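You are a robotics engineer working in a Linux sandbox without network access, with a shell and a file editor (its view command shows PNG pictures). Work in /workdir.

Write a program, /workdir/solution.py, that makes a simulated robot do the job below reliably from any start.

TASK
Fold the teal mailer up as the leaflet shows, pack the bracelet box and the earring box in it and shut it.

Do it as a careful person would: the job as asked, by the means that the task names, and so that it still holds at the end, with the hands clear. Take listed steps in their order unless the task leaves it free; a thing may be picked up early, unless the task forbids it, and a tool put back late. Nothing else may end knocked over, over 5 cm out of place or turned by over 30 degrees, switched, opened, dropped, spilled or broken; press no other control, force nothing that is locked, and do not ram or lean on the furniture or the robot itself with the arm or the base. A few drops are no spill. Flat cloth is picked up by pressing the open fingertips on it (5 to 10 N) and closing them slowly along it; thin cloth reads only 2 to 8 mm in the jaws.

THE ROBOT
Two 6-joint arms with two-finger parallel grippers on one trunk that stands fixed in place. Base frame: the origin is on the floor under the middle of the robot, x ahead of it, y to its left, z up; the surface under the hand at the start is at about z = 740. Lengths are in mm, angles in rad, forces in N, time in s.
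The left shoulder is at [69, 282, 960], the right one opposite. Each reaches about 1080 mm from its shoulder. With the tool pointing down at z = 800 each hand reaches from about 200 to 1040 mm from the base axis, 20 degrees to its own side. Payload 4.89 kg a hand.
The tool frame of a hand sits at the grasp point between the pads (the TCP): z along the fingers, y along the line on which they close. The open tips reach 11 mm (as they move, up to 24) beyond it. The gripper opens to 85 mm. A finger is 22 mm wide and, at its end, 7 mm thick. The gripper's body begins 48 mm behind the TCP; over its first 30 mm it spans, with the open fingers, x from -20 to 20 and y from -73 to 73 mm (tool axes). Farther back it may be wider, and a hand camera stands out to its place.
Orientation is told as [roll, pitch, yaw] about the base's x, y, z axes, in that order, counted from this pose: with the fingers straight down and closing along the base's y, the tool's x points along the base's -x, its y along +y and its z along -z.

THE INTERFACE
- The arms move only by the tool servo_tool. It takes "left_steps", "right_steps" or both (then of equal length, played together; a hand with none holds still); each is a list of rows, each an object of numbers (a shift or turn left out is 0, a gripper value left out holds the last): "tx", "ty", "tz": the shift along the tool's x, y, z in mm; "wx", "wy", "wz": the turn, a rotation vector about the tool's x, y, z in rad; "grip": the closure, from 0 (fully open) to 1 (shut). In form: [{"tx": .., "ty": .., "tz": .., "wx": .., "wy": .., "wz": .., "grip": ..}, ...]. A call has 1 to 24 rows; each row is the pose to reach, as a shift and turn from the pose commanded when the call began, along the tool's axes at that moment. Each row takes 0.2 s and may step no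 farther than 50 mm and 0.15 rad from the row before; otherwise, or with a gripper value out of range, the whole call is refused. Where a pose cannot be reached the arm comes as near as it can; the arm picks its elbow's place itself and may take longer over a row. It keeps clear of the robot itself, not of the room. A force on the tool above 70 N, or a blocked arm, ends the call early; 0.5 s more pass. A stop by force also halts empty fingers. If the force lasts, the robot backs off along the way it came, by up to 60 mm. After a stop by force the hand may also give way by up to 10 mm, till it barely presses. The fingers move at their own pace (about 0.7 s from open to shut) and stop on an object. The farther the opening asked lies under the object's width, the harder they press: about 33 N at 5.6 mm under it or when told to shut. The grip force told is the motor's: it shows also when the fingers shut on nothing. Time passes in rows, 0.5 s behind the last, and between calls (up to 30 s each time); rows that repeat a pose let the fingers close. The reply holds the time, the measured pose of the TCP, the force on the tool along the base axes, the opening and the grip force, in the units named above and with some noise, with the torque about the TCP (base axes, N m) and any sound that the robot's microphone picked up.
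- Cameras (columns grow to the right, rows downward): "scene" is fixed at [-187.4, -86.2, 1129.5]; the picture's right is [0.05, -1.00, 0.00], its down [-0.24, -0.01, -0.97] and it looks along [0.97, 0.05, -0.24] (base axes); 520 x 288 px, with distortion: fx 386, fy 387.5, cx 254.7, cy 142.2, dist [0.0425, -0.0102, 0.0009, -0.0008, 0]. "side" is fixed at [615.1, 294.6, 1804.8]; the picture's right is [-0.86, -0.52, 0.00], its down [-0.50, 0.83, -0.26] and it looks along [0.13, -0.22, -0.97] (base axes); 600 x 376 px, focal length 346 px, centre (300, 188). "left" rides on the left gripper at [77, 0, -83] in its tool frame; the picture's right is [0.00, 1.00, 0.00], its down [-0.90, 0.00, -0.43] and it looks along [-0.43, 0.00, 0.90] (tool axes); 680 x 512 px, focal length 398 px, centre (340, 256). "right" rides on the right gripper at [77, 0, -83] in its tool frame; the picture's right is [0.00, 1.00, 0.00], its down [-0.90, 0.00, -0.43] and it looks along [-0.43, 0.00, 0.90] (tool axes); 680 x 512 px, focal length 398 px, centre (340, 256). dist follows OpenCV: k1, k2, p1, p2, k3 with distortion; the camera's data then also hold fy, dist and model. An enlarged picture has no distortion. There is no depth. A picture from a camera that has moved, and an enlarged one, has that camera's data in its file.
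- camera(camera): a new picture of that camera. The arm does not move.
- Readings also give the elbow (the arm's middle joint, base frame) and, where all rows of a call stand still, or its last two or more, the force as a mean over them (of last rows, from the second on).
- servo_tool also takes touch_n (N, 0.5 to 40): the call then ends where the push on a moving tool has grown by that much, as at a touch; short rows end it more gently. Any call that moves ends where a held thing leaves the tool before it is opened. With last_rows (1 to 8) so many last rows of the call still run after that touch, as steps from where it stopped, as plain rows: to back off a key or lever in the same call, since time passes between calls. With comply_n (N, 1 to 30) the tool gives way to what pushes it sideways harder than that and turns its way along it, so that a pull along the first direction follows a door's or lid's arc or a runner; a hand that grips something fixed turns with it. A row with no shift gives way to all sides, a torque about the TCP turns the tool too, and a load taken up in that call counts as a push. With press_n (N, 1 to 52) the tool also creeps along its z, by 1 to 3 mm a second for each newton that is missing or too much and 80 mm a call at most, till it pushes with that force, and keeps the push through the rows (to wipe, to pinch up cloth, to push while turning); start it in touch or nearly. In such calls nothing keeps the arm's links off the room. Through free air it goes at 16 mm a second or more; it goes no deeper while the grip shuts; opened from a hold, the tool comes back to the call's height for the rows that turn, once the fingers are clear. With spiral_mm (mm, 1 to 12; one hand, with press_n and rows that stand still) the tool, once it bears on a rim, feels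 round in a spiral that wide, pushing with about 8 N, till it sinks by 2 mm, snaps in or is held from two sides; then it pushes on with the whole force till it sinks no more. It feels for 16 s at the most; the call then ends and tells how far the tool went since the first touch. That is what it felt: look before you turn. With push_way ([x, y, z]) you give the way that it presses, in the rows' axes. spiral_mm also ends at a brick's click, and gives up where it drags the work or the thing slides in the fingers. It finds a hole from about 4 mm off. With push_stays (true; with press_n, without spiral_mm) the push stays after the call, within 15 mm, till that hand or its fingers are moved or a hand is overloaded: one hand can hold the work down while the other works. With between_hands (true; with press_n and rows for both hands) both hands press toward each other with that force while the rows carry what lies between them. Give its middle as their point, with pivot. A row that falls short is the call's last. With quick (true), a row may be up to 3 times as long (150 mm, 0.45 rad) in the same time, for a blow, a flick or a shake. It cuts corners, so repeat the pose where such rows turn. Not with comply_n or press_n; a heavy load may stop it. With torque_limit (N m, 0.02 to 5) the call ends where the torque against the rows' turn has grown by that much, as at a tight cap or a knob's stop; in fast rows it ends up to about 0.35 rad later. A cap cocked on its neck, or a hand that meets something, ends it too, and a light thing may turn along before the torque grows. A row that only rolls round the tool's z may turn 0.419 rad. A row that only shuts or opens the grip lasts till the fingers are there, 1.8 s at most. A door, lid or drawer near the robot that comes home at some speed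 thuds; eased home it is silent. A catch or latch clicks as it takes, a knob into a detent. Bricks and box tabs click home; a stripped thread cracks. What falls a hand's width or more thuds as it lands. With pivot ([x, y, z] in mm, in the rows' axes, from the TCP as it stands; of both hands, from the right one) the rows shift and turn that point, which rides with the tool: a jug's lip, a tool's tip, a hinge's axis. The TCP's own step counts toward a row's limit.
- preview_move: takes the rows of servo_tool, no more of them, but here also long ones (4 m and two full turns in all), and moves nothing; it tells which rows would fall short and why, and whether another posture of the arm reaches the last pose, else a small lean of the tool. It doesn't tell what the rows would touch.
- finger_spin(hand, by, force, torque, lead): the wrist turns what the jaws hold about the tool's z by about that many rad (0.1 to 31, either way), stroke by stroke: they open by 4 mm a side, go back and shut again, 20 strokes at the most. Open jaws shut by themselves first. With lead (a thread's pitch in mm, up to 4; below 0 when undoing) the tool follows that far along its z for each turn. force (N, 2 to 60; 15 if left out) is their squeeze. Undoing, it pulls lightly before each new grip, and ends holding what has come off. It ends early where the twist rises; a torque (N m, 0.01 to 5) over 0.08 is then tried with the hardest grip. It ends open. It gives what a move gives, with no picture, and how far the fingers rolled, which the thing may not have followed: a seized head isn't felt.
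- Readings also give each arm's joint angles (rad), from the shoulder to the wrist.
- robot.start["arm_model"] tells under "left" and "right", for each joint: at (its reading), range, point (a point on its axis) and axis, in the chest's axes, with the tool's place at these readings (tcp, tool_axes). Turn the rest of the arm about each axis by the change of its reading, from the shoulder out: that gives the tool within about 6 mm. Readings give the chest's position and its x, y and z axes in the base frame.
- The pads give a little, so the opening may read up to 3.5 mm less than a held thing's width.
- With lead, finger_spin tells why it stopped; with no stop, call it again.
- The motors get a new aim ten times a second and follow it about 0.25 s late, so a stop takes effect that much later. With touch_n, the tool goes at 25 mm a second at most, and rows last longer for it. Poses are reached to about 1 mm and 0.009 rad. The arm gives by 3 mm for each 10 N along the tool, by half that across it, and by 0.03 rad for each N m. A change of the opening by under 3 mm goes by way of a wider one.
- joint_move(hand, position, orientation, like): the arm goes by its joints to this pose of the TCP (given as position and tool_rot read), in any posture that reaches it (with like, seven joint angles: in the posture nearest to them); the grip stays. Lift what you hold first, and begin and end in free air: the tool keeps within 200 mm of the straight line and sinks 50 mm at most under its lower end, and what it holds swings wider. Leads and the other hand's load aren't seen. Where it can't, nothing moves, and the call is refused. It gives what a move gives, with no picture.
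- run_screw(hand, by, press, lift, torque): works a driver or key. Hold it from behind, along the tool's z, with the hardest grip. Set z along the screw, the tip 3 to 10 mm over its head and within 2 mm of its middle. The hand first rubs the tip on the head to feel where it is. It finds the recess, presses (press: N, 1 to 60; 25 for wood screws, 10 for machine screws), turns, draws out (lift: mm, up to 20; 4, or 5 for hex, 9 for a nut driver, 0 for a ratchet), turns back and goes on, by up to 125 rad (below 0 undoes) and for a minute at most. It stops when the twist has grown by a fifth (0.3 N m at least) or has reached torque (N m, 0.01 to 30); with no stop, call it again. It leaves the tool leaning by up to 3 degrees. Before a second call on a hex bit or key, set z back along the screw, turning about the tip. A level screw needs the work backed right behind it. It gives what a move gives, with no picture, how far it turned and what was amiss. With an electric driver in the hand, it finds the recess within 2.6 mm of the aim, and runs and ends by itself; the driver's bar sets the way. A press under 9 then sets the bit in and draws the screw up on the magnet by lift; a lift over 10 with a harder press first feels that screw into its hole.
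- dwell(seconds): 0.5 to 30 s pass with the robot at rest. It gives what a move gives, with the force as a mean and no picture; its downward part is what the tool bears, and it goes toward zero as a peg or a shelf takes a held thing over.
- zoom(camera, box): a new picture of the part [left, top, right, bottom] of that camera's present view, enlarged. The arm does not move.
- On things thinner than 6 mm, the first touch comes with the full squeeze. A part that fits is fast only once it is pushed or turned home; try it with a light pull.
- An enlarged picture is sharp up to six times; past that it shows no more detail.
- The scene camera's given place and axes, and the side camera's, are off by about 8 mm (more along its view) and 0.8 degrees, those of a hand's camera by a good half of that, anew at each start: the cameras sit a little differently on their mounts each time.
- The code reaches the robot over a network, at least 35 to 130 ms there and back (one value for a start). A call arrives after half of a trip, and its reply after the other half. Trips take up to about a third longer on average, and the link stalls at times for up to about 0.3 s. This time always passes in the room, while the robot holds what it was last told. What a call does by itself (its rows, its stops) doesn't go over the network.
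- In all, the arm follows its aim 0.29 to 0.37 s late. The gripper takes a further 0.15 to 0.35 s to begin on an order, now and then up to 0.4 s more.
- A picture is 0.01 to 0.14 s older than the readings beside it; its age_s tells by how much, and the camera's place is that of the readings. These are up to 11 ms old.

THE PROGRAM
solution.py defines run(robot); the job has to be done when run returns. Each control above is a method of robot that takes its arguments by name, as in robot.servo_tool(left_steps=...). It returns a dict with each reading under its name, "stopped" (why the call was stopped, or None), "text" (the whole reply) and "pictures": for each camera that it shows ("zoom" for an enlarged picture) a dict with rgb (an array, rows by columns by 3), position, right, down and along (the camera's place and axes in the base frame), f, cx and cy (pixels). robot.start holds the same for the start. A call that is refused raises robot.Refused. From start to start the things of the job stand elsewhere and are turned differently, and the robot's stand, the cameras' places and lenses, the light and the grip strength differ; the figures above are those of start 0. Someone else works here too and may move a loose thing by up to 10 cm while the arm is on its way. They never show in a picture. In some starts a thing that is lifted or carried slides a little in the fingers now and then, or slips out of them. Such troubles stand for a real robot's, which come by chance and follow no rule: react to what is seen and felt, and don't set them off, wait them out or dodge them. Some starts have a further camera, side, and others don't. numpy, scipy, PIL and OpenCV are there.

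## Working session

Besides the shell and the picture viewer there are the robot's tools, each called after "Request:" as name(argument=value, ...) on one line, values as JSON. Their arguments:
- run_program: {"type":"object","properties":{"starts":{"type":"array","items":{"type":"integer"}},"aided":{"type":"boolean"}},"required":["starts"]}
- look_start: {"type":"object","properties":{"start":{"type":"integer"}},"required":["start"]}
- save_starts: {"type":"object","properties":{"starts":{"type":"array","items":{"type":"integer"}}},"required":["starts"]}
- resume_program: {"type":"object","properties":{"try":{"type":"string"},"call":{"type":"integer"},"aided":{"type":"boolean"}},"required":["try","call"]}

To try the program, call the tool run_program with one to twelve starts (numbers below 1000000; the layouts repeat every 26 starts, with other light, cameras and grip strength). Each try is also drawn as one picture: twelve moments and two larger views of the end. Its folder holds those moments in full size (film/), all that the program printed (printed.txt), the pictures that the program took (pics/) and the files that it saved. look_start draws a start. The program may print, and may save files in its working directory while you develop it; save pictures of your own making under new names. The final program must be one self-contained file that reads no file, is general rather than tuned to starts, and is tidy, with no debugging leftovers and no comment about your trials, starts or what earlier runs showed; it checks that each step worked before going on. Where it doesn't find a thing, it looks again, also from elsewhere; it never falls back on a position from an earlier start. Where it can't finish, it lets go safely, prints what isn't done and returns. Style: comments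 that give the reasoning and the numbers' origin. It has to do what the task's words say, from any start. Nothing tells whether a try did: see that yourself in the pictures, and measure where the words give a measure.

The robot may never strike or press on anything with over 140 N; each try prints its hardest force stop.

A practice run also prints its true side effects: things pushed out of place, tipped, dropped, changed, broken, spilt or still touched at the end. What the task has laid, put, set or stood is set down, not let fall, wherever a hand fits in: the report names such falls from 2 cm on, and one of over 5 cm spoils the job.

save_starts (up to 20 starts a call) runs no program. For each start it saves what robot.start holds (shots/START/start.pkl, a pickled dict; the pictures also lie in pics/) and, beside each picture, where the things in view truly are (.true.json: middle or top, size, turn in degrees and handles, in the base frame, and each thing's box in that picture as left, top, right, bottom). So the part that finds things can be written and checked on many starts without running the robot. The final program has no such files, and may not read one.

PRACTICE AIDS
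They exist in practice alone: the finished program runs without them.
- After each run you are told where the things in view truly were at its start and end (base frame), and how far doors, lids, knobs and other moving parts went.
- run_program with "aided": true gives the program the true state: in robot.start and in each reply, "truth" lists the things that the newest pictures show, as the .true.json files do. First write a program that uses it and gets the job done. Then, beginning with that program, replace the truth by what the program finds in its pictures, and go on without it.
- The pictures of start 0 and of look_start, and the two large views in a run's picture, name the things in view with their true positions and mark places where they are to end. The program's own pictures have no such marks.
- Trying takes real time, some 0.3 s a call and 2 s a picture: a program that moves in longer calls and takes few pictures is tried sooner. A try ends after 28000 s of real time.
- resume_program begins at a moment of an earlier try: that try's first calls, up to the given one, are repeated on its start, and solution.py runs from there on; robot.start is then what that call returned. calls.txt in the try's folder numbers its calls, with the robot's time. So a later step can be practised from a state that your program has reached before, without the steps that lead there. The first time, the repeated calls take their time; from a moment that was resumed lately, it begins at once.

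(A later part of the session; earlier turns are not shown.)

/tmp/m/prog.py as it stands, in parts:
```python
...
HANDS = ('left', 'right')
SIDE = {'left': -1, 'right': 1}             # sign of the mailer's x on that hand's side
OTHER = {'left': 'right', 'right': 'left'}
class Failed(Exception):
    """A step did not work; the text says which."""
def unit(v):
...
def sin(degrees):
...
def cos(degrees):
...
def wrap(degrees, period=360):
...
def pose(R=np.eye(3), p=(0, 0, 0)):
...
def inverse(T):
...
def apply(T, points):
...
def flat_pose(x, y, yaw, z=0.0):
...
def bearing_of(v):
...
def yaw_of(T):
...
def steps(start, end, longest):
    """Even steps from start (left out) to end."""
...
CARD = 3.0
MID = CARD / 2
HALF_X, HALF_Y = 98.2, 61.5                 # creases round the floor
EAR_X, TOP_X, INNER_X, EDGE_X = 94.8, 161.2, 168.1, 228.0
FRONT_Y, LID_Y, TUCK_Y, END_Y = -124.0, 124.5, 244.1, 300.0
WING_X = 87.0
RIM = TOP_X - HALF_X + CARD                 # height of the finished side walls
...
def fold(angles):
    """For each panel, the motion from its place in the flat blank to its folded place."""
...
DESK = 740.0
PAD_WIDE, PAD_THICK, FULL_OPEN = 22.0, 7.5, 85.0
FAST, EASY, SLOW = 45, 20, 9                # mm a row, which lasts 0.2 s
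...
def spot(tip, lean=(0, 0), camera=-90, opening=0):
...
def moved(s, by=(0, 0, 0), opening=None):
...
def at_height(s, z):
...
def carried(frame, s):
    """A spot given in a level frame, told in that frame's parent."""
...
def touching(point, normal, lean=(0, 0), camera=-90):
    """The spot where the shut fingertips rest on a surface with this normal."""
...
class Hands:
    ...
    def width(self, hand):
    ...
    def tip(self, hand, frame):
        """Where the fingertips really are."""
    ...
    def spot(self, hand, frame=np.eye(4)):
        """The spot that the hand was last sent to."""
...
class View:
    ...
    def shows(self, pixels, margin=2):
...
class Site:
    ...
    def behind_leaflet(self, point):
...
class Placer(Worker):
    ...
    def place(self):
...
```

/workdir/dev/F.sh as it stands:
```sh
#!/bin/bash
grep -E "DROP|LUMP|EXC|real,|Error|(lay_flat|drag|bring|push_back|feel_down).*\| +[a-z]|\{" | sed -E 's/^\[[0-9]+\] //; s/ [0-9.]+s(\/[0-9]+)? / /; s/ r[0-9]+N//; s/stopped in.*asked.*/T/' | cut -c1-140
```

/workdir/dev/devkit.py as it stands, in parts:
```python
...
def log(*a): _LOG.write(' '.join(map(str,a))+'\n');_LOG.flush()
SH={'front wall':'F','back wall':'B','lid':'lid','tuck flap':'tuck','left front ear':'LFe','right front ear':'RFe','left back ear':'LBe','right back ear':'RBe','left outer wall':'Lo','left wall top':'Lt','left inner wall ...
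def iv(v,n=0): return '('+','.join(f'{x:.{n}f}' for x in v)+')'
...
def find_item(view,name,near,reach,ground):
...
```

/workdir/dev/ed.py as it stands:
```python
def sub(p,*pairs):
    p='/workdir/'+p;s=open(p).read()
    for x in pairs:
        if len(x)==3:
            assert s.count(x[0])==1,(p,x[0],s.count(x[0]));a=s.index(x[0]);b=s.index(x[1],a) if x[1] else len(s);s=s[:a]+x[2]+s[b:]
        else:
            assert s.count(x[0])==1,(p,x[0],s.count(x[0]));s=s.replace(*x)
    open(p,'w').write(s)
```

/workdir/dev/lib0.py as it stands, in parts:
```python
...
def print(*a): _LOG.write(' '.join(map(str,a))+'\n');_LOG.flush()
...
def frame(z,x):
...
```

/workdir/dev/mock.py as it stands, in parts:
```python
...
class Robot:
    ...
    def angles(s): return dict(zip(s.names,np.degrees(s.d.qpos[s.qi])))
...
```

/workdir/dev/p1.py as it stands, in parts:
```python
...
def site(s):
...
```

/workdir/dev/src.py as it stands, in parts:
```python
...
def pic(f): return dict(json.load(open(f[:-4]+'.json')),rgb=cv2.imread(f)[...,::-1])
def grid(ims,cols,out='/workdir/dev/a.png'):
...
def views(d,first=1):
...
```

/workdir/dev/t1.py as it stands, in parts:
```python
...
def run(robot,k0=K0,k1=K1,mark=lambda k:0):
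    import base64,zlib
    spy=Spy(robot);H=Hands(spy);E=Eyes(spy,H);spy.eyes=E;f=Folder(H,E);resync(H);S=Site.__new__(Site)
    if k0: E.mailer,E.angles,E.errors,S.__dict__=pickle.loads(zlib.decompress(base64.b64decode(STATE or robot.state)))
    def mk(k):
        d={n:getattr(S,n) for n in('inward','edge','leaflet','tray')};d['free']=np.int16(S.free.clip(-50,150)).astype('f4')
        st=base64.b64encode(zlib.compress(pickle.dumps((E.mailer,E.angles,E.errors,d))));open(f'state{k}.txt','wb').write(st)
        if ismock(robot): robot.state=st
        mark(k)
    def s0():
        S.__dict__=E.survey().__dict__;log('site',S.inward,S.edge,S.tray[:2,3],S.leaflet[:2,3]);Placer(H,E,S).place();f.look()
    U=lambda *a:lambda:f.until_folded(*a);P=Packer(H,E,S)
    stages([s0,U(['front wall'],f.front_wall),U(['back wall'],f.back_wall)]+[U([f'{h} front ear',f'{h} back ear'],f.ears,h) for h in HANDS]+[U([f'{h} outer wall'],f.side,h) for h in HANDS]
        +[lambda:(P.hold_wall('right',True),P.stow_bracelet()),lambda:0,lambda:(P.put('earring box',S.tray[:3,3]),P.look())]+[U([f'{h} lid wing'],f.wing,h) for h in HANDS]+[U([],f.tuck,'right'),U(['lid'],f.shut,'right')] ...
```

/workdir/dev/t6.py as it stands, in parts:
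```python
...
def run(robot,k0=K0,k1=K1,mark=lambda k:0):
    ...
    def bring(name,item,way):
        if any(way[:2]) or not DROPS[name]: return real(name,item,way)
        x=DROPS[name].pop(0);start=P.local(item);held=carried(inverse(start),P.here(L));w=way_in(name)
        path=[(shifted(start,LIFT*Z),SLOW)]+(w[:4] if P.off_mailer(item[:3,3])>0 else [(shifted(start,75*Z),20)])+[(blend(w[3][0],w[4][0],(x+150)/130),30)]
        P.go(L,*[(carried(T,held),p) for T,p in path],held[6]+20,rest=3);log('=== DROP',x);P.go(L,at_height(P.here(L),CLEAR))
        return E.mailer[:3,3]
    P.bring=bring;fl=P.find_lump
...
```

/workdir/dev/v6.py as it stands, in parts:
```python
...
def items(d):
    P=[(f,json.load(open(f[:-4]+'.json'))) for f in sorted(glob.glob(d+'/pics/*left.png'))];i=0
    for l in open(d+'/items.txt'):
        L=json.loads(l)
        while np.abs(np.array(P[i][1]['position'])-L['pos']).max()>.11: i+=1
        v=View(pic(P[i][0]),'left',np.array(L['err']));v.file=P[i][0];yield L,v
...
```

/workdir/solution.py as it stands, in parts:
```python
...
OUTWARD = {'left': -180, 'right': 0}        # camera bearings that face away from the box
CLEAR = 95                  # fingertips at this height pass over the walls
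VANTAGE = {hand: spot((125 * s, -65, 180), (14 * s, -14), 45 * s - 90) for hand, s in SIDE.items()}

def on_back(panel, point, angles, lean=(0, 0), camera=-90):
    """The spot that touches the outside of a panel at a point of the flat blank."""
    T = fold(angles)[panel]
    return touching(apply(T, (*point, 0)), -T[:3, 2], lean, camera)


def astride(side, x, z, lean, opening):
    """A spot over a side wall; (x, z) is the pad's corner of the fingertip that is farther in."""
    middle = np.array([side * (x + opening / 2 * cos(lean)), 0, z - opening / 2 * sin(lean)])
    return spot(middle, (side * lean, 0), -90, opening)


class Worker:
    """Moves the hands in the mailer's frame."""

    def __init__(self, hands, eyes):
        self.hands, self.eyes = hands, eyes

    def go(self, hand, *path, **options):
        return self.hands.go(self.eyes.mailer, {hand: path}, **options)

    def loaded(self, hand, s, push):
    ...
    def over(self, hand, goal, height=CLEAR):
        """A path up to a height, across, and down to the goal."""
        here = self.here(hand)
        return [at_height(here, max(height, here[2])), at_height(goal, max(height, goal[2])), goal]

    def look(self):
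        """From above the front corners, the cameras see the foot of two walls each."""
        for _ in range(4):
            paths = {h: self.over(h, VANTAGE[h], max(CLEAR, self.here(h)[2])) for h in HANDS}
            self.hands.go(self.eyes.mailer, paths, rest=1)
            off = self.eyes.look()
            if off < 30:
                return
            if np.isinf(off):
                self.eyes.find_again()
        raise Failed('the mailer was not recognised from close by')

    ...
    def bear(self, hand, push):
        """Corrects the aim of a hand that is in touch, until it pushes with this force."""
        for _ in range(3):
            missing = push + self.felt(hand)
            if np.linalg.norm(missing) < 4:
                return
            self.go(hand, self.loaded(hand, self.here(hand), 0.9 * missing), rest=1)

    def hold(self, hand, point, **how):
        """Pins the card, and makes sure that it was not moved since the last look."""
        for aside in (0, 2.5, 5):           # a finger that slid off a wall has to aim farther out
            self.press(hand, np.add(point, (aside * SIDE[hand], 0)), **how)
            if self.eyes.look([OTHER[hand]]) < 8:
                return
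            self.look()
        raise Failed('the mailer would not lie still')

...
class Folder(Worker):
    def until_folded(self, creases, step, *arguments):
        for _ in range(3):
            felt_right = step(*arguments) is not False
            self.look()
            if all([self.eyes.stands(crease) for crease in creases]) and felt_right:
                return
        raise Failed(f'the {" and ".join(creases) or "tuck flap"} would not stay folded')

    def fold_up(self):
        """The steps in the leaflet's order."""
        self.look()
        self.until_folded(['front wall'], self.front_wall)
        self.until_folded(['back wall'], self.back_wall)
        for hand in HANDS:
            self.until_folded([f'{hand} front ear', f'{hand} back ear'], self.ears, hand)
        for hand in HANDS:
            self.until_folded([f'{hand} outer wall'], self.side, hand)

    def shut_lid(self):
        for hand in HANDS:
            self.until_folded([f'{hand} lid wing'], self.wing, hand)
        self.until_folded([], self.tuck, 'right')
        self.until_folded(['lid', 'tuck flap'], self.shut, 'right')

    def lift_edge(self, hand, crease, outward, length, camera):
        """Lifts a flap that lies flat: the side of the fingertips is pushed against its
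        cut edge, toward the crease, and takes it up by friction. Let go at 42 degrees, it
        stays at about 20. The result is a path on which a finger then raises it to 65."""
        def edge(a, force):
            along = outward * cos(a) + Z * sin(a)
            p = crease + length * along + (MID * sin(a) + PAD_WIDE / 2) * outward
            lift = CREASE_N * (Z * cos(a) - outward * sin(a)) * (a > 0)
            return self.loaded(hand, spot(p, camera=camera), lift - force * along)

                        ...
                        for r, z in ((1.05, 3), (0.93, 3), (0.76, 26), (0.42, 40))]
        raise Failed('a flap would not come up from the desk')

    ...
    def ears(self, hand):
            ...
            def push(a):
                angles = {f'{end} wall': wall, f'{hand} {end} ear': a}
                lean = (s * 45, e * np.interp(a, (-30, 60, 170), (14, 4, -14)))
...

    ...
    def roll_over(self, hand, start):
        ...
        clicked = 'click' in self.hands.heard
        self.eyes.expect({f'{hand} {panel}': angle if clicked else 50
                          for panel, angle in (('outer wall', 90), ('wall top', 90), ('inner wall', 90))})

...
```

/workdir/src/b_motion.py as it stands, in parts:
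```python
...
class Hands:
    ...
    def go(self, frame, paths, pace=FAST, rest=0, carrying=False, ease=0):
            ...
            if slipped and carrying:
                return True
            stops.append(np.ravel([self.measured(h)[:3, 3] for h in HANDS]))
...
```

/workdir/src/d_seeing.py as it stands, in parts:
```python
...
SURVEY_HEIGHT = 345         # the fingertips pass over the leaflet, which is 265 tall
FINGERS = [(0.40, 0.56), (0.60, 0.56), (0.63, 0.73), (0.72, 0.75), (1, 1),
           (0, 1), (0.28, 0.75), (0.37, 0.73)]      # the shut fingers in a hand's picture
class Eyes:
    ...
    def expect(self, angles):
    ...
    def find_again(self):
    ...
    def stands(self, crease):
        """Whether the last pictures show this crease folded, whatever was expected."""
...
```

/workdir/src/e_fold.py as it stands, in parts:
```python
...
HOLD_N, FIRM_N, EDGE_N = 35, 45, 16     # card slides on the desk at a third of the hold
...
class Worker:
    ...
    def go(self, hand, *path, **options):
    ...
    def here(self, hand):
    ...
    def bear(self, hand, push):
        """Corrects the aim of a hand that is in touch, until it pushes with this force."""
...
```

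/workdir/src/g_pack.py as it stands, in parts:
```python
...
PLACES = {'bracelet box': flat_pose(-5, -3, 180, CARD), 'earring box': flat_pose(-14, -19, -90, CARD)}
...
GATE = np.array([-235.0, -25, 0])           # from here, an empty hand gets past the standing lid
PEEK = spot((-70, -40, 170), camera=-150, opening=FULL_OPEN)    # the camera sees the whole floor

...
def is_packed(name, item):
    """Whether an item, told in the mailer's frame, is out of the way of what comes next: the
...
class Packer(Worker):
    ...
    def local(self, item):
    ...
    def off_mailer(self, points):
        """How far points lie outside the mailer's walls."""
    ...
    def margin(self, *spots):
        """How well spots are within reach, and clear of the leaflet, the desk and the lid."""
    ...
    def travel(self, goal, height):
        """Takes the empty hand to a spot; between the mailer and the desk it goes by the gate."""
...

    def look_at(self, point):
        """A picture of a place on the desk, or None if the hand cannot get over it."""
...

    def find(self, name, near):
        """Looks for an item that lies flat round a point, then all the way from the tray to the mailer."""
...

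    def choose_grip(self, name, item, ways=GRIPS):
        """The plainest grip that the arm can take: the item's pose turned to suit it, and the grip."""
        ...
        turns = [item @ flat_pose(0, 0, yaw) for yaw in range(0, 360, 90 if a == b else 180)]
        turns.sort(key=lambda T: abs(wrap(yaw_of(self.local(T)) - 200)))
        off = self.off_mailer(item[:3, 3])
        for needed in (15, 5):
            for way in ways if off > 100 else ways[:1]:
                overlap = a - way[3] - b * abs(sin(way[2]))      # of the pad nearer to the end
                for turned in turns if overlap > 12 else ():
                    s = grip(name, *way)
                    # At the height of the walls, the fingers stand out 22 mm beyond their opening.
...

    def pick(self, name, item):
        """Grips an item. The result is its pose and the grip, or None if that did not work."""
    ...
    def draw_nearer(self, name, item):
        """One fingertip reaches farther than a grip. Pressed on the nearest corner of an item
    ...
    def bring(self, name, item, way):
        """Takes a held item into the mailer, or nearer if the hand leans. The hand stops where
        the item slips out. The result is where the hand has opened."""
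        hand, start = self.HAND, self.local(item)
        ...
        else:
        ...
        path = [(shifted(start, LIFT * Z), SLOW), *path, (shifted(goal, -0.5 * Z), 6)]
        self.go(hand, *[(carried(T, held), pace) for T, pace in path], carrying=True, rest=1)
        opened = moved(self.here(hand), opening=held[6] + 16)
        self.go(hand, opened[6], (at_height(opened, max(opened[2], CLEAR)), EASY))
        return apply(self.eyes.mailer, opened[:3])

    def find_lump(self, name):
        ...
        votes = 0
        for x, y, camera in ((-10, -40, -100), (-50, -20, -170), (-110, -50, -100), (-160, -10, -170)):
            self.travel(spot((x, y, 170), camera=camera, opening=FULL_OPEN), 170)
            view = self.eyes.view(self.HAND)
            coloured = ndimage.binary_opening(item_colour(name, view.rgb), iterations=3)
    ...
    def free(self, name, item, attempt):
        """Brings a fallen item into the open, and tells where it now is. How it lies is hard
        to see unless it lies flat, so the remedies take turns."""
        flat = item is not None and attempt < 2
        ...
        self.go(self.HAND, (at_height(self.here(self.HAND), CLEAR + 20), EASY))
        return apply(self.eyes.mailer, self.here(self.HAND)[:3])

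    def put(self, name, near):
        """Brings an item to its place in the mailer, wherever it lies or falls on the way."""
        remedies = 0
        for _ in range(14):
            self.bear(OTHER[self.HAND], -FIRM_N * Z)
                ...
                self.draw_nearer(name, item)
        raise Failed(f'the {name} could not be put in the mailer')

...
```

```bash
cd /workdir/dev; python - <<'E'
from ed import sub
sub('src/g_pack.py',
('''        turns.sort(key=lambda T: abs(wrap(yaw_of(self.local(T)) - 200)))
        off = self.off_mailer(item[:3, 3])
''','''        off = self.off_mailer(item[:3, 3])
        wanted = yaw_of(PLACES[name]) if off < 0 else 200       # the camera looks toward the lid
        turns.sort(key=lambda T: abs(wrap(yaw_of(self.local(T)) - wanted)))
        if off < 0:
            del turns[1:]
'''),
('''the item slips out. The result is where the hand has opened."""''','''the item slips out; the result tells whether it did."""'''),
('''        self.go(hand, *[(carried(T, held), pace) for T, pace in path], carrying=True, rest=1)''','''        slipped = self.go(hand, *[(carried(T, held), pace) for T, pace in path], carrying=True, rest=1)'''),
("        return apply(self.eyes.mailer, opened[:3])\n","        return slipped\n"),
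("into the open, and tells where it now is. How it lies is hard\n        to see","into the open. How it lies is hard\n        to see"),
("        return apply(self.eyes.mailer, self.here(self.HAND)[:3])\n",""),
('''        remedies = 0
        for _ in range(14):''','''        raise Failed(f'the {name} could not be put''','''        fallen, remedies = False, 0
        for _ in range(14):
            self.bear(OTHER[self.HAND], -FIRM_N * Z)
            item = self.find(name, near)
            packed = item is not None and is_packed(name, self.local(item))
            # What has fallen into the mailer is taken up again and set down in its place.
            picked = item is not None and (fallen or not packed) and self.pick(name, item)
            if picked:
                fallen, remedies = self.bring(name, *picked), 0
            elif packed:
                return self.local(item)
            elif item is None or self.off_mailer(item[:3, 3]) < 100:
                self.free(name, item, remedies)
                remedies += 1
            elif self.choose_grip(name, item)[1] is None:
                self.draw_nearer(name, item)
            near = self.hands.spot(self.HAND)[:3]
'''))
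sub('dev/t6.py',("return E.mailer[:3,3]","return True"))
E
cd ..; D='{"bracelet box":[-40],"earring box":[-50,-25]}' S=11 timeout 570 python dev/run.py dev/t6.py 7 9 | dev/F.sh
```

```text
bring L(-276.1,213.5,16.5)w42.5 | brac(856,56,751,-43,3) 
bring L(-276.9,213.4,95.6)w51.0 | brac(856,55,750,-44,0) 
bring L(-40.4,-10.1,85.7)w55.0 | brac(615,-164,782,-88,35) 
=== DROP -40
   LUMP (-30,-15,30) true (-34,-11,12) 0
feel_down L(-29.2,-5.1,31.4)w85.0F(-0,-2,2) | left_coup>lid
lay_flat L(-28.8,-3.0,21.5)w12.8F(0,2,7) | brac(608,-171,752,-88,0) left_coup>lid
lay_flat L(-29.0,-2.5,21.6)w24.6F(0,3,6) | brac(604,-171,752,-88,0) 
   LUMP (-25,-25,30) true (-34,-22,12) 0
drag L(-4.9,-3.4,23.7)F(-3,-3,8) | brac(623,-187,752,-87,0) left_coup>lid
bring L(-3.4,-1.7,8.1)w41.9 | brac(625,-198,752,-88,0) 
push_back L(-8.3,3.1,9.2)w56.0 | brac(662,-198,752,-88,0) 
bring L(-267.9,254.6,10.7)w50.3 | earr(880,62,752,-145,0) 
bring L(-268.6,254.1,95.0)w59.0 | earr(880,62,750,-145,0) 
bring L(-49.7,-9.4,82.9)w49.8 | earr(614,-154,829,-95,0) 
bring L(-49.6,-9.4,86.0)w63.0 | earr(612,-151,752,-99,0) 
=== DROP -50
drag L(-24.5,-15.9,23.6)F(-4,0,7) | earr(608,-178,752,-98,0) 
bring L(-25.1,-10.3,85.6)w63.0 | earr(615,-179,752,-89,0) 
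=== DROP -25
bring L(-12.9,-18.6,7.1)w49.8 | earr(607,-191,752,-88,0) 
104s real, sim 259..488s, peak 50N
```

```bash
cd /workdir/dev; cat > v9.py <<'E'
from v6 import *
d='/workdir/runs/034_start72';I=list(items(d));err=np.array(I[0][0]['err'])
M=flat_pose(605,-106,-93,DESK)
F=sorted(glob.glob(d+'/pics/*left.png'))
k=[i for i,(L,v) in enumerate(I) if L['got'] is None and L['true']['tilt']<2 and L['name'][0]=='b'];print(k,I[k[0]][0]['true'])
i0=F.index(I[k[0]][1].file);i1=F.index(I[k[-1]][1].file);ims=[]
for f in [F[i0]]+F[i1+1:i1+4]:
    v=View(pic(f),'left',err);r=find_item(v,'bracelet box',M[:3,3],200,lambda p:743);print(apply(inverse(M),v.pose[:3,3]),r is not None and (r[:2,3],yaw_of(r)));ims.append(cv2.resize(v.rgb,None,fx=.55,fy=.55,interpolation=cv2.INTER_AREA))
grid(ims,4)
E
python v9.py
```

```text
[21, 22, 23, 24, 25, 26] {'name': 'bracelet box', 'centre': [604.0, -74.0, 752.0], 'size': [110.0, 42.0, 19.0], 'yaw': -93.0, 'tilt': 0, 'foot_top_z': [743.0, 762.0]}
[-134.8  -79.4  262.8] False
[ -20.4 -115.9  262.9] (array([605., -75.]), np.float64(87.0))
[-123.2  -35.   262.4] (array([605., -77.]), np.float64(87.0))
[-120.5 -127.4  262.3] (array([605., -76.]), np.float64(87.0))
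```

View /workdir/dev/a.png

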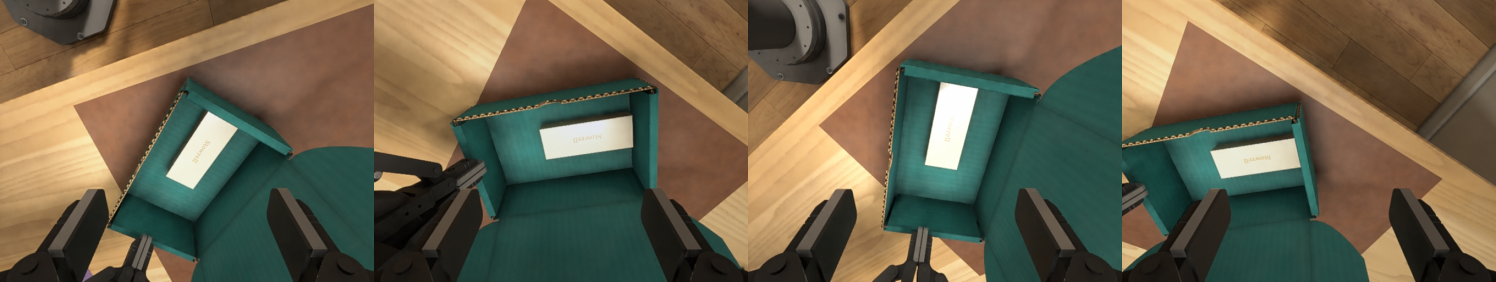

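```bash
cd /workdir; cp -r src /tmp/src_before_tidy; cat > src/e_fold.py <<'E'


# ----------------------------------------------------------------------------
# Folding. A crease of this card keeps only about 0.58 of its bend beyond the
# first 12 degrees, and some 8 degrees more when it is held for a few seconds.
# So a flap that has to stand at a right angle by itself is first bent to 150
# degrees or more, held there, and followed back so that it does not flick.
# The blank weighs 0.5 N and a crease takes up to 4 N, so one hand always holds
# the card down while the other bends it.
# ----------------------------------------------------------------------------
CREASE_N = 4
EDGE_N = 16                 # the pads' friction, 0.55, then carries twice CREASE_N
HOLD_N, FIRM_N = 35, 45     # card slides on the desk at a third of the hold
OUTWARD = {'left': -180, 'right': 0}        # camera bearings that face away from the box
CLEAR = 95                  # fingertips at this height pass over the walls
VANTAGE = {hand: spot((125 * s, -65, 180), (14 * s, -14), 45 * s - 90) for hand, s in SIDE.items()}


def on_back(panel, point, angles, lean=(0, 0), camera=-90):
    """The spot that touches the outside of a panel at a point of the flat blank."""
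    T = fold(angles)[panel]
    return touching(apply(T, (*point, 0)), -T[:3, 2], lean, camera)


def astride(side, x, z, lean, opening):
    """A spot over a side wall; (x, z) is the pad's corner of the fingertip that is farther in."""
    middle = np.array([side * (x + opening / 2 * cos(lean)), 0, z - opening / 2 * sin(lean)])
    return spot(middle, (side * lean, 0), -90, opening)


class Worker:
    """Moves the hands in the mailer's frame."""

    def __init__(self, hands, eyes):
        self.hands, self.eyes = hands, eyes

    def go(self, hand, *path, **options):
        return self.hands.go(self.eyes.mailer, {hand: path}, **options)

    def loaded(self, hand, s, push):
        return self.hands.loaded(self.eyes.mailer, hand, s, push)

    def here(self, hand):
        return self.hands.spot(hand, self.eyes.mailer)

    def height(self, hand):
        return self.hands.tip(hand, self.eyes.mailer)[2]

    def felt(self, hand):
        return self.eyes.mailer[:3, :3].T @ self.hands.force(hand)

    def pushing(self, hand, push):
        """The aim at which a hand that is in touch pushes with this force instead."""
        return self.loaded(hand, self.here(hand), push + self.felt(hand))

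    def over(self, hand, goal, height=CLEAR):
        """A path up to a height, across, and down to the goal."""
        here = self.here(hand)
        return [at_height(here, max(height, here[2])), at_height(goal, max(height, goal[2])), goal]

    def look(self):
        """From above the front corners, the cameras see the foot of two walls each."""
        for _ in range(4):
            paths = {h: self.over(h, VANTAGE[h], max(CLEAR, self.here(h)[2])) for h in HANDS}
            self.hands.go(self.eyes.mailer, paths, rest=1)
            off = self.eyes.look()
            if off < 30:
                return
            if np.isinf(off):
                self.eyes.find_again()
        raise Failed('the mailer was not recognised from close by')

    def press(self, hand, point, lean=None, camera=None, height=CLEAR, brace=None, top=CARD):
        """Pins the card to the desk, with the wrist leaning away from the other hand. With
        brace, it does so firmly, and pushes that way (N) against a push that is to come."""
        lean = (22 * SIDE[hand], 0) if lean is None else lean
        camera = OUTWARD[hand] if camera is None else camera
        down = touching(np.r_[point, top - 1], Z, lean, camera)
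        push = -HOLD_N * Z if brace is None else np.r_[brace, -FIRM_N]
        self.go(hand, *self.over(hand, moved(down, 6 * Z), height),
                (down, 6), (self.loaded(hand, down, 0.7 * push * Z), 7))
        self.bear(hand, push)

    def bear(self, hand, push):
        """Corrects the aim of a hand that is in touch, until it pushes with this force."""
        for _ in range(3):
            missing = push + self.felt(hand)
            if np.linalg.norm(missing) < 4:
                return
            self.go(hand, self.loaded(hand, self.here(hand), 0.9 * missing), rest=1)

    def hold(self, hand, point, **how):
        """Pins the card, and makes sure that it was not moved since the last look."""
        for aside in (0, 2.5, 5):           # a finger that slid off a wall has to aim farther out
            self.press(hand, np.add(point, (aside * SIDE[hand], 0)), **how)
            if self.eyes.look([OTHER[hand]]) < ONE_CAMERA:
                return
            self.look()
        raise Failed('the mailer would not lie still')

    def hold_wall(self, hand, squarely=False):
        """Pins a side wall by its outer edge, out of the lid's way, or squarely on its top, which
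        keeps the box from tipping. The leaning fingertip's lowest corner lies 10 mm farther out."""
        s = SIDE[hand]
        x, top, inward = (86.5, RIM, 4) if squarely else (102, RIM - 4.5, 2)
        self.hold(hand, (s * x, -16), top=top, brace=(-s * inward, 0))


class Folder(Worker):
    def until_folded(self, creases, step, *arguments):
        """Repeats a step until the creases are seen to stand, and it does not answer False."""
        for _ in range(3):
            felt_right = step(*arguments) is not False
            self.look()
            if all([self.eyes.stands(crease) for crease in creases]) and felt_right:
                return
        raise Failed(f'the {" and ".join(creases) or "tuck flap"} would not stay folded')

    def fold_up(self):
        """The steps in the leaflet's order: long walls up, ears in, side walls up and over."""
        self.look()
        self.until_folded(['front wall'], self.front_wall)
        self.until_folded(['back wall'], self.back_wall)
        for hand in HANDS:
            self.until_folded([f'{hand} front ear', f'{hand} back ear'], self.ears, hand)
        for hand in HANDS:
            self.until_folded([f'{hand} outer wall'], self.side, hand)

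    def shut_lid(self):
        """The leaflet's last steps: wings and tuck flap in, lid down."""
        for hand in HANDS:
            self.until_folded([f'{hand} lid wing'], self.wing, hand)
        self.until_folded([], self.tuck)
        self.until_folded(['lid', 'tuck flap'], self.shut)

    def lift_edge(self, hand, crease, outward, length, camera):
        """Lifts a flap that lies flat: the side of the fingertips is pushed against its
        cut edge, toward the crease, and takes it up by friction. Let go at 42 degrees, it
        stays at about 20. The result is a path on which a finger then raises it to 65."""
        def edge(a, force):
            along = outward * cos(a) + Z * sin(a)
            p = crease + length * along + (MID * sin(a) + PAD_WIDE / 2) * outward
            lift = CREASE_N * (Z * cos(a) - outward * sin(a)) * (a > 0)
            return self.loaded(hand, spot(p, camera=camera), lift - force * along)

        beside = moved(edge(0, 0), 4 * outward)
        for _ in range(4):
            self.go(hand, (beside, SLOW))
            # The hand may stand 2 mm higher than it was told, and the edge is only 3 high.
            down = -max(0, self.height(hand) - 0.3) * Z
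            self.go(hand, *[moved(edge(0, force), down) for force in (0, 0.8 * EDGE_N)],
                    pace=4, rest=1)
            for _ in range(4):
                missing = EDGE_N - self.felt(hand) @ outward
                if missing < 3:
                    break
                self.go(hand, self.loaded(hand, self.here(hand), -missing * outward), rest=1)
            off = (self.here(hand) - edge(0, EDGE_N))[:3]
            self.go(hand, *[moved(edge(a, EDGE_N), off) for a in steps(0, 42, 6)], pace=EASY)
            lifted = self.felt(hand) @ outward > CREASE_N / 2
            self.go(hand, at_height(beside, 0.6 * length), pace=EASY)
            if lifted:
                return [crease + outward * length * r + z * Z
                        for r, z in ((1.05, 3), (0.93, 3), (0.76, 26), (0.42, 40))]
        raise Failed('a flap would not come up from the desk')

    def overbend(self, hand, push, way):
        """At 133 degrees a long wall's ears meet the side panels. Some 25 N bend them back,
        so that the wall gets to 152, where it is left to set for 3 s."""
        for force in (14, 22, 28, 34, 38):
            self.go(hand, (self.pushing(hand, force * unit(way)), 5), rest=1)
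            if self.height(hand) < push(152)[2]:
                break
        self.go(hand, self.here(hand), rest=14)

    def front_wall(self):
        x = 35                              # beside the thumb notch

        def push(a):
            lean = np.interp(a, (80, 135), (0, 12))
            return on_back('front wall', (x, -HALF_Y - 48), {'front wall': a}, (lean, -lean))

        self.hold('left', (-40, 32), brace=(0, -EDGE_N / 2))
        self.go('right', *self.over('right', spot((x, FRONT_Y - 17, 10)), 30))
        rise = self.lift_edge('right', np.array([x, -HALF_Y, 0]), -Y, -FRONT_Y - HALF_Y, -90)
        self.go('right', *[spot(p - PAD_WIDE / 2 * Y) for p in rise], pace=12)
        self.go('right', *[push(a) for a in steps(75, 140, 13)], pace=EASY)
        self.overbend('right', push, (0, 0.3, -1))
        self.go('right', *[push(a) for a in steps(160, 70, 15)], pace=EASY)
        self.eyes.expect({'front wall': UPRIGHT, 'left front ear': -18, 'right front ear': -18})

    def back_wall(self):
        """The back wall has no free edge. So the tuck flap is raised and pinched, and carried
        in an arc round the wall's crease; the lid between them pulls the wall along."""
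        x, depth = 25, 28                   # the pinch reaches halfway down the tuck flap

        def carry(a):
            r = TUCK_Y - HALF_Y
            return spot((x, HALF_Y + r * cos(a), depth + r * sin(a)), camera=0)

        def push(a):
            return on_back('back wall', (-30, HALF_Y + 48), {'back wall': a}, (-25, 10), -180)

        self.hold('left', (-35, 200), lean=(-22, -25), camera=-150, brace=(0, EDGE_N / 2), height=120)
        self.go('right', spot((130, 60, 140)), spot((90, END_Y, 60)), spot((x, END_Y + 17, 10)))
        rise = self.lift_edge('right', np.array([x, TUCK_Y, 0]), Y, END_Y - TUCK_Y, -90)
        around = [spot(p - 35 * Y, camera=0, opening=70) for p in rise]
        self.go('right', at_height(around[0], 50), *[(s, 12) for s in around])
        self.go('right', (carry(0), 6), rest=1)
        self.press('left', (-150, 0))
        self.go('right', *[carry(a) for a in steps(0, 138, 7)])
        self.go('left', *self.over('left', moved(push(136), 10 * Z), 125), (push(140), SLOW))
        self.overbend('left', push, (0, -0.25, -1))
        self.press('left', (-150, 0), height=125)
        self.go('right', *[carry(a) for a in steps(138, UPRIGHT, 9)])
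        self.go('right', 40, moved(carry(UPRIGHT), 50 * Z, opening=40))
        self.eyes.expect({'back wall': 88, 'left back ear': -18, 'right back ear': -18,
                          'lid': -6, 'tuck flap': 0})

    def ears(self, hand):
        """A fingertip gets behind each ear, which stands a little bent back, and takes it round.
        The wrist leans outward so that the gripper clears the wall and the other hand."""
        s = SIDE[hand]
        self.hold(OTHER[hand], (-30 * s, -8))
        for end, e in (('front', -1), ('back', 1)):
            ear = f'{hand} {end} ear'

            def push(a):
                lean = (s * 45, e * np.interp(a, (-30, 60, 170), (14, 4, -14)))
                return on_back(ear, (s * (EAR_X + 42), e * (HALF_Y + 15)),
                               {f'{end} wall': UPRIGHT, ear: a}, lean)

            start = moved(push(-32), e * 24 * Y)
            self.go(hand, *self.over(hand, moved(start, s * 55 * X), 30), start)
            self.go(hand, *[push(a) for a in steps(-32, 163, 14)], pace=EASY, rest=9)
            self.go(hand, *[push(a) for a in steps(163, 70, 24)], moved(push(70), s * 60 * X))
            self.eyes.expect({ear: UPRIGHT})

    def square_walls(self, hand):
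        """Folding the ears pushes the long walls out by some 7 degrees, and friction in the
        creases keeps them there. They are pushed in again: the back one by its ear's top edge."""
        s = SIDE[hand]
        front = [spot((s * 60, y, 50), (s * 20, 0), OUTWARD[hand]) for y in (-105, -HALF_Y - 4, -90)]
        ear = [touching(np.array([s * 96, y, z]), Z, (0, -28), OUTWARD[hand])
               for y, z in ((50, 76), (51, 60), (34, 56.5), (30, 80))]
        self.go(hand, *self.over(hand, front[0]), (front[1], SLOW), (front[2], EASY),
                at_height(front[2], CLEAR), ear[0], *[(p, 5) for p in ear[1:]])
        self.eyes.expect({'front wall': UPRIGHT, 'back wall': 88})

    def side(self, hand):
        """Raises a side wall and rolls it over the ears. One that has sprung open again
        stands half folded, and is caught from outside."""
        s, other = SIDE[hand], OTHER[hand]
        sprung, other_locked = (self.eyes.angles.get(f'{h} outer wall', 0) > 25 for h in (hand, other))
        if sprung and not other_locked:
            self.hold(hand, (5 * s, -8), lean=(12 * s, 0), height=120)
            self.square_walls(other)
            self.look()
        self.hold(other, (-30 * s, -8))
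        if sprung:
            self.go(hand, *self.over(hand, astride(s, 135, 90, 50, 32)))
            start = [(112, 64, 50, 32), (97, 73, 50, 32), (81, 78, 50, 32), (81, 68, 45, 32),
                     (73, 58, 25, 32)]
        else:
            if not other_locked:
                self.square_walls(hand)
            self.bear(other, (s * EDGE_N / 2, 0, -FIRM_N))
            self.side_up(hand)
            start = [(104, 85, 30, 0), (92, 84, 25, 0), (92, 84, 25, 32), (80, 76, 20, 32),
                     (72, 62, 15, 32)]
        self.bear(other, (-s * EDGE_N / 2, 0, -HOLD_N))
        return self.roll_over(hand, start)

    def side_up(self, hand):
        """Once the inner wall stands off the desk, a leaning finger gets under the whole side.
        A pad cannot slide toward a crease while it pushes, so the side is raised once from
        far out, and let down to where it rests, before the finger moves in to just above the
        wall's top."""
        s = SIDE[hand]

        def push(a, r):
            return touching(np.array([s * (HALF_X + MID + r * cos(a)), 0, r * sin(a)]),
                            unit((s, 0, -1)), (s * 45, 0))

        ready = spot((s * (EDGE_X + 17), 0, 10), camera=OUTWARD[hand])
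        self.go(hand, *self.over(hand, ready, 30))
        rise = self.lift_edge(hand, s * (INNER_X - 2) * X, s * X, EDGE_X - INNER_X + 2, OUTWARD[hand])
        self.go(hand, *[spot(p + PAD_WIDE / 2 * s * X, camera=OUTWARD[hand]) for p in rise], pace=12)
        self.go(hand, (at_height(ready, 40), EASY), moved(push(6, 150), 15 * Z), push(6, 140))
        self.go(hand, *[push(a, r) for a, r in (
            (7.5, 104), (25, 107), (45, 111), (65, 114), (90, 116),
            (42, 112), (40, 83), (55, 84), (70, 86), (86, 87))], pace=EASY)

    def roll_over(self, hand, start):
        """One finger bends the inner wall over and down while the other backs the outer wall.
        A pinch swings the tabs to their slots, and a push sends them in; True if they clicked."""
        s, middle = SIDE[hand], HALF_X - (INNER_X - TOP_X) / 2
        self.hands.heard = ''
        way = start + [(70, 48, 8, 32), (69, 31, 0, 32), (69, 16, 0, 32), (middle - 16, 16, 0, 32)]
        self.go(hand, *[astride(s, *p) for p in way], pace=SLOW)
        self.go(hand, 6, rest=2)            # the double wall is 10 mm thick
        before = self.height(hand)
        for force in (12, 20, 28, 36, 44, 50, 50):
            self.go(hand, (self.pushing(hand, -force * Z), 4), rest=1)
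            if self.hands.heard.count('click') >= 2 or self.height(hand) < before - 7:
                break
        # The tabs click with 1 mm still to go; flat fingertips on the top press them right home.
        here, top = self.pushing(hand, 0 * Z), spot((s * middle, 0, RIM))
        self.go(hand, here, 24, at_height(moved(here, opening=24), RIM + 12), 0,
                (top, 6), (self.loaded(hand, top, -28 * Z), 5), rest=1)
        self.go(hand, at_height(top, CLEAR))
        clicked = 'click' in self.hands.heard
        self.eyes.expect({f'{hand} {panel}': 90 if clicked else 50
                          for panel in ('outer wall', 'wall top', 'inner wall')})
        return clicked

    def wing(self, hand):
        """Like an ear, but the standing lid yields by about 9 degrees the way it is pushed."""
        s, wing = SIDE[hand], f'{hand} lid wing'

        def push(a, lid):
            lean = (s * 55, np.interp(a, (0, 60, 170), (5, 0, -16)))
            return on_back(wing, (s * (WING_X + 38), LID_Y + 48),
                           {'back wall': UPRIGHT, 'lid': lid, wing: a}, lean)

        self.hold_wall(OTHER[hand], squarely=True)
        start = push(0, -20)
        self.go(hand, spot((s * 190, 0, 110), (s * 40, 0)), moved(start, s * 55 * X), start)
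        # From 174 degrees it springs back to 98, and so will pass inside the side wall.
        self.go(hand, *[push(a, 9 * cos(a)) for a in steps(-12, 170, 14)], push(174, -13),
                pace=EASY, rest=12)
        self.go(hand, *[push(a, 0) for a in steps(174, 60, 23)], moved(push(60, 0), s * 50 * X))
        self.eyes.expect({wing: 98})

    def tuck(self):
        """Pinches the tuck flap and bends it by 100 degrees; True if it was held to the end.
        The wrist can lean forward by only 55, so the lid is tipped back for the rest."""
        def pinch(lid, tuck, opening=0, from_crease=30):
            T = fold({'back wall': UPRIGHT, 'lid': lid, 'tuck flap': tuck})['tuck flap']
            return spot(apply(T, (25, TUCK_Y + from_crease, MID)), (0, 90 - UPRIGHT - lid - tuck),
                        OUTWARD['right'], opening)

        self.hold_wall('left')
        self.go('right', *self.over('right', pinch(-3, 7, 70), OVER_LID))
        self.go('right', pinch(-3, 7, 70, 43), pinch(-3, 7), rest=3)
        self.go('right', *[pinch(-42 * k, 7 + 93 * k) for k in steps(0, 1, 0.1)], rest=8)
        held = bool(self.hands.width('right') > CARD / 2)
        self.go('right', *[pinch(-42 + 25 * k, 100 - 45 * k) for k in steps(0, 1, 0.2)])
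        self.go('right', 30, pinch(-17, 55, 30, 90), spot((125, -40, 250), camera=0, opening=30))
        self.eyes.expect({'lid': -15, 'tuck flap': 55} if held else {})
        return held

    def shut(self):
        """The open hand's front finger draws the lid down by its tuck flap, and bends that in to
        110 degrees just as its edge passes the front wall. The back finger then presses the lid
        a little beyond level, since it springs back."""
        x = 5

        def backward(lean):
            return np.array([0, cos(lean), sin(lean)])

        def guide(lid, tuck, lean, opening=50):
            T = fold({'back wall': UPRIGHT, 'lid': lid, 'tuck flap': tuck})['tuck flap']
            p = apply(T, (x, TUCK_Y + 36, -max(0, PAD_THICK * -backward(lean) @ T[:3, 2])))
            return spot(p + opening / 2 * backward(lean), (0, -lean), OUTWARD['right'], opening)

        def press(lid, lean, from_crease, opening=62):
            p = apply(fold({'back wall': UPRIGHT, 'lid': lid})['lid'], (x, LID_Y + from_crease, 0))
            return spot(p - opening / 2 * backward(lean), (0, -lean), OUTWARD['right'], opening)

        self.hold_wall('left')
        way = np.array([(-30, 60, 0), (-10, 72, 0), (10, 80, 0), (30, 88, 5), (45, 100, 15),
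                        (58, 110, 22), (68, 108, 26), (77, 104, 30)])
        behind = self.eyes.angles['lid'] - 20
        if behind < 50:
            start = guide(*[np.interp(behind, way[:, 0], column) for column in way.T])
            self.go('right', *self.over('right', start, OVER_LID))
            for p in way[1:][way[1:, 0] > behind]:
                self.go('right', guide(*p), pace=EASY)
        else:
            self.go('right', at_height(press(80, 14, 70), CLEAR + 20))
        for p in ((80, 14, 70), (88, 3, 70), (98, -10, 80)):
            self.go('right', press(*p), pace=SLOW)
        self.go('right', self.here('right'), rest=15)
        self.go('right', moved(self.here('right'), 60 * Z))
        self.eyes.expect({'lid': 90, 'tuck flap': 90, 'left lid wing': 92, 'right lid wing': 92})
E
cd dev; python - <<'E'
from ed import sub
sub('src/e_fold.py',("CLEAR = 95                  # fingertips at this height pass over the walls\n","UPRIGHT = 86                # where an overbent wall comes to rest\nCLEAR, OVER_LID = 95, 268   # heights at which fingertips pass over the walls and the standing lid\n"))
sub('src/d_seeing.py',("FINGERS = [","ONE_CAMERA = 8              # mm by which a single picture may misplace a corner of the mailer\nFINGERS = ["))
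sub('src/g_pack.py',("PEEK = spot((-70, -40, 170), camera=-150, opening=FULL_OPEN)    # the camera sees the whole floor",
"""LOOK_HEIGHT = 170           # from here, a pixel is under 1 mm and the whole tray is in view
# Places over the mailer and its left wall; what a wall hides from one, the next one shows.
PEEKS = [spot((x, y, LOOK_HEIGHT), camera=camera, opening=FULL_OPEN) for x, y, camera in (
    (-70, -40, -150), (-10, -40, -100), (-50, -20, -170), (-110, -50, -100), (-160, -10, -170))]"""),
('''    def look_at(self, point):''','''    def choose_grip''','''    def views_of(self, point):
        """Yields pictures of a place on the desk; none if the hand cannot get over it."""
        if self.off_mailer(point) < 40:
            for post in PEEKS[:2]:
                self.travel(post, LOOK_HEIGHT)
                self.eyes.look([self.HAND], doubt=ONE_CAMERA + 2)
                yield self.eyes.views[0]
            return
        out = (point - self.arm.base) * (1, 1, 0)
        lean = np.clip((np.linalg.norm(out) - 850) / 8, 0, 30)      # upright, the arm reaches 900
        post = carried(self.local(flat_pose(*point[:2], bearing_of(out), DESK)),
                       spot((-30 - 4.5 * lean, 0, LOOK_HEIGHT), (-lean, 0), 180, FULL_OPEN))
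        if post[1] < 200:                   # beside the standing lid
            post[0] = min(post[0], GATE[0] + 15)
        if self.margin(post) > 0:
            self.travel(post, LOOK_HEIGHT)
            yield self.eyes.view(self.HAND)

    def find(self, name, near):
        """Looks for an item that lies flat: round a point, then from the tray to the mailer."""
        tray, (mailer, gate) = self.site.tray[:3, 3], apply(self.eyes.mailer, [0 * X, (-180, 20, 0)])
        others = [mailer, gate, (gate + tray) / 2, tray, tray + (-60, 130, 0)]
        for point in [near] + sorted(others, key=lambda p: np.linalg.norm(p - near)):
            for view in self.views_of(point):
                item = find_item(view, name, point, 200, self.ground)
                if item is not None and not self.site.behind_leaflet(item[:3, 3]):
                    return item
        return None

'''),
('''        for x, y, camera in ((-10, -40, -100), (-50, -20, -170), (-110, -50, -100), (-160, -10, -170)):
            self.travel(spot((x, y, 170), camera=camera, opening=FULL_OPEN), 170)
''','''        for post in PEEKS[1:]:
            self.travel(post, LOOK_HEIGHT)
'''))
E
cd ..; awk 'length>104{print FILENAME":"FNR": "$0}' src/*.py | cut -c5-
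```

```text
a_geometry.py:209:         hand = [T[..., :3, :3] @ p + T[..., :3, 3] for p in (-15 * Z, -80 * Z, -160 * Z, 80 * X - 96 * Z)]
b_motion.py:87:         return carried(inverse(frame), spot(apply(T, Z * finger_length(opening)), lean, camera, opening))
b_motion.py:122:                 rows[hand] += self.rows(hand, carried(frame, s), own_pace) if np.ndim(s) else [(self.told[hand], s)]
b_motion.py:185:         if short and any(np.linalg.norm((self.told[h] - part[-1][0])[:3, 3]) > 6 for h, part in rows.items()):
b_motion.py:190:         low = {hand: [at_height(self.spot(hand), height)] for hand in HANDS if self.spot(hand)[2] < height - 1}
c_vision.py:140:         names, points, normals = names + [name] * keep.sum(), points + [p[keep]], normals + [normal[keep]]
c_vision.py:169:     spread = np.r_[30, 30, 10, [10] * len(creases), [4, 4, 9, 0.5, 0.5, 0.5, 0.2, 0.2] * 2 * bool(errors)]
c_vision.py:180:                 J[:, 3 + k] = degree * moves * (np.cross(points - apply(T, point), normals) @ T[:3, :3] @ axis)
c_vision.py:191:             step = np.linalg.solve(weighted @ J + np.diag(spread ** -2.0), weighted @ miss - total / spread ** 2)
d_seeing.py:75:             others = guesses(self.views, before, self.angles) if self.angles else [search_blank(self.views)[0]]
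d_site.py:22:         self.rgb = sum(w[..., None] * rgb for w, rgb in zip(weights, layers)) / (sum(weights)[..., None] + 1e-6)
d_site.py:33:         self.free = CELL * (ndimage.distance_transform_edt(things == 0) - ndimage.distance_transform_edt(things))
d_site.py:79:                                      (2.0 * wood, [rectangle(-LEAFLET_X - 40, LEAFLET_X + 40, -30, 80)])],
d_site.py:90:         dark = self.on_desk * np.where(tints(self.rgb)[0] < -0.1, ((darker - 0.35) / 0.25).clip(-1, 1), -1)
d_site.py:95:         tray, area = search(MAP, [(-dark, grown(20)), (2 * dark, grown(0)), (-dark, grown(-30))], range(0, 180, 4))
f_place.py:56:                         site.room(spread_out(poses, [s[:3] for s in OUTERMOST[hand] if s[2] < 30])).min(1) - 15]
f_place.py:89:                                                 - wrap(yaw_of(route[-1]) - yaw_of(route[0])) / 3) / 180))
f_place.py:109:         paths = {hand: [carried(T, self.hands.loaded(T, hand, at_height(in_notch(*cage[hand], play), height),
g_pack.py:74:                 for across in (0, 5, -5, 10, -10) for skew in (0, 10, -10, 20, -20) for back in (0, 12, 30)),
g_pack.py:103:         (-205, 100, LIFT, 0), (-188, 25, LIFT, 0.4), (-170, -5, RIM + 6, 0.6), (-150, -10, RIM + 12, 0.7),
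g_pack.py:111:     return np.abs(x).max() < 77 and y.max() < HALF_Y and y.min() > (-55 if name == 'earring box' else -30)
g_pack.py:145:             path = [spot((min(s[0], GATE[0]), s[1] if s[1] > 30 else GATE[1], height), s[3:5], s[5], goal[6])
g_pack.py:256:                 held = [carried(self.local(blend(item, T, k)), grip(name, *way[:2], 0, way[3])) for k in (0.5, 1)]
g_pack.py:270:             path = [(shifted(goal, LIFT * Z), SLOW)] if self.off_mailer(item[:3, 3]) < 0 else way_in(name)
g_pack.py:321:         way = (-50, 15, 0) if lump[0] < -HALF_X else 30 * unit((PLACES[name][:3, 3] + 0.1 - lump) * (1, 1, 0))
g_pack.py:350:         """The open gripper is too wide to set the bracelet box down by the wall, so it is slid there."""
g_pack.py:354:         self.go(self.HAND, *self.over(self.HAND, behind(-44, 30)), (behind(-44, 9), SLOW), (behind(2, 9), 6), rest=1)
```

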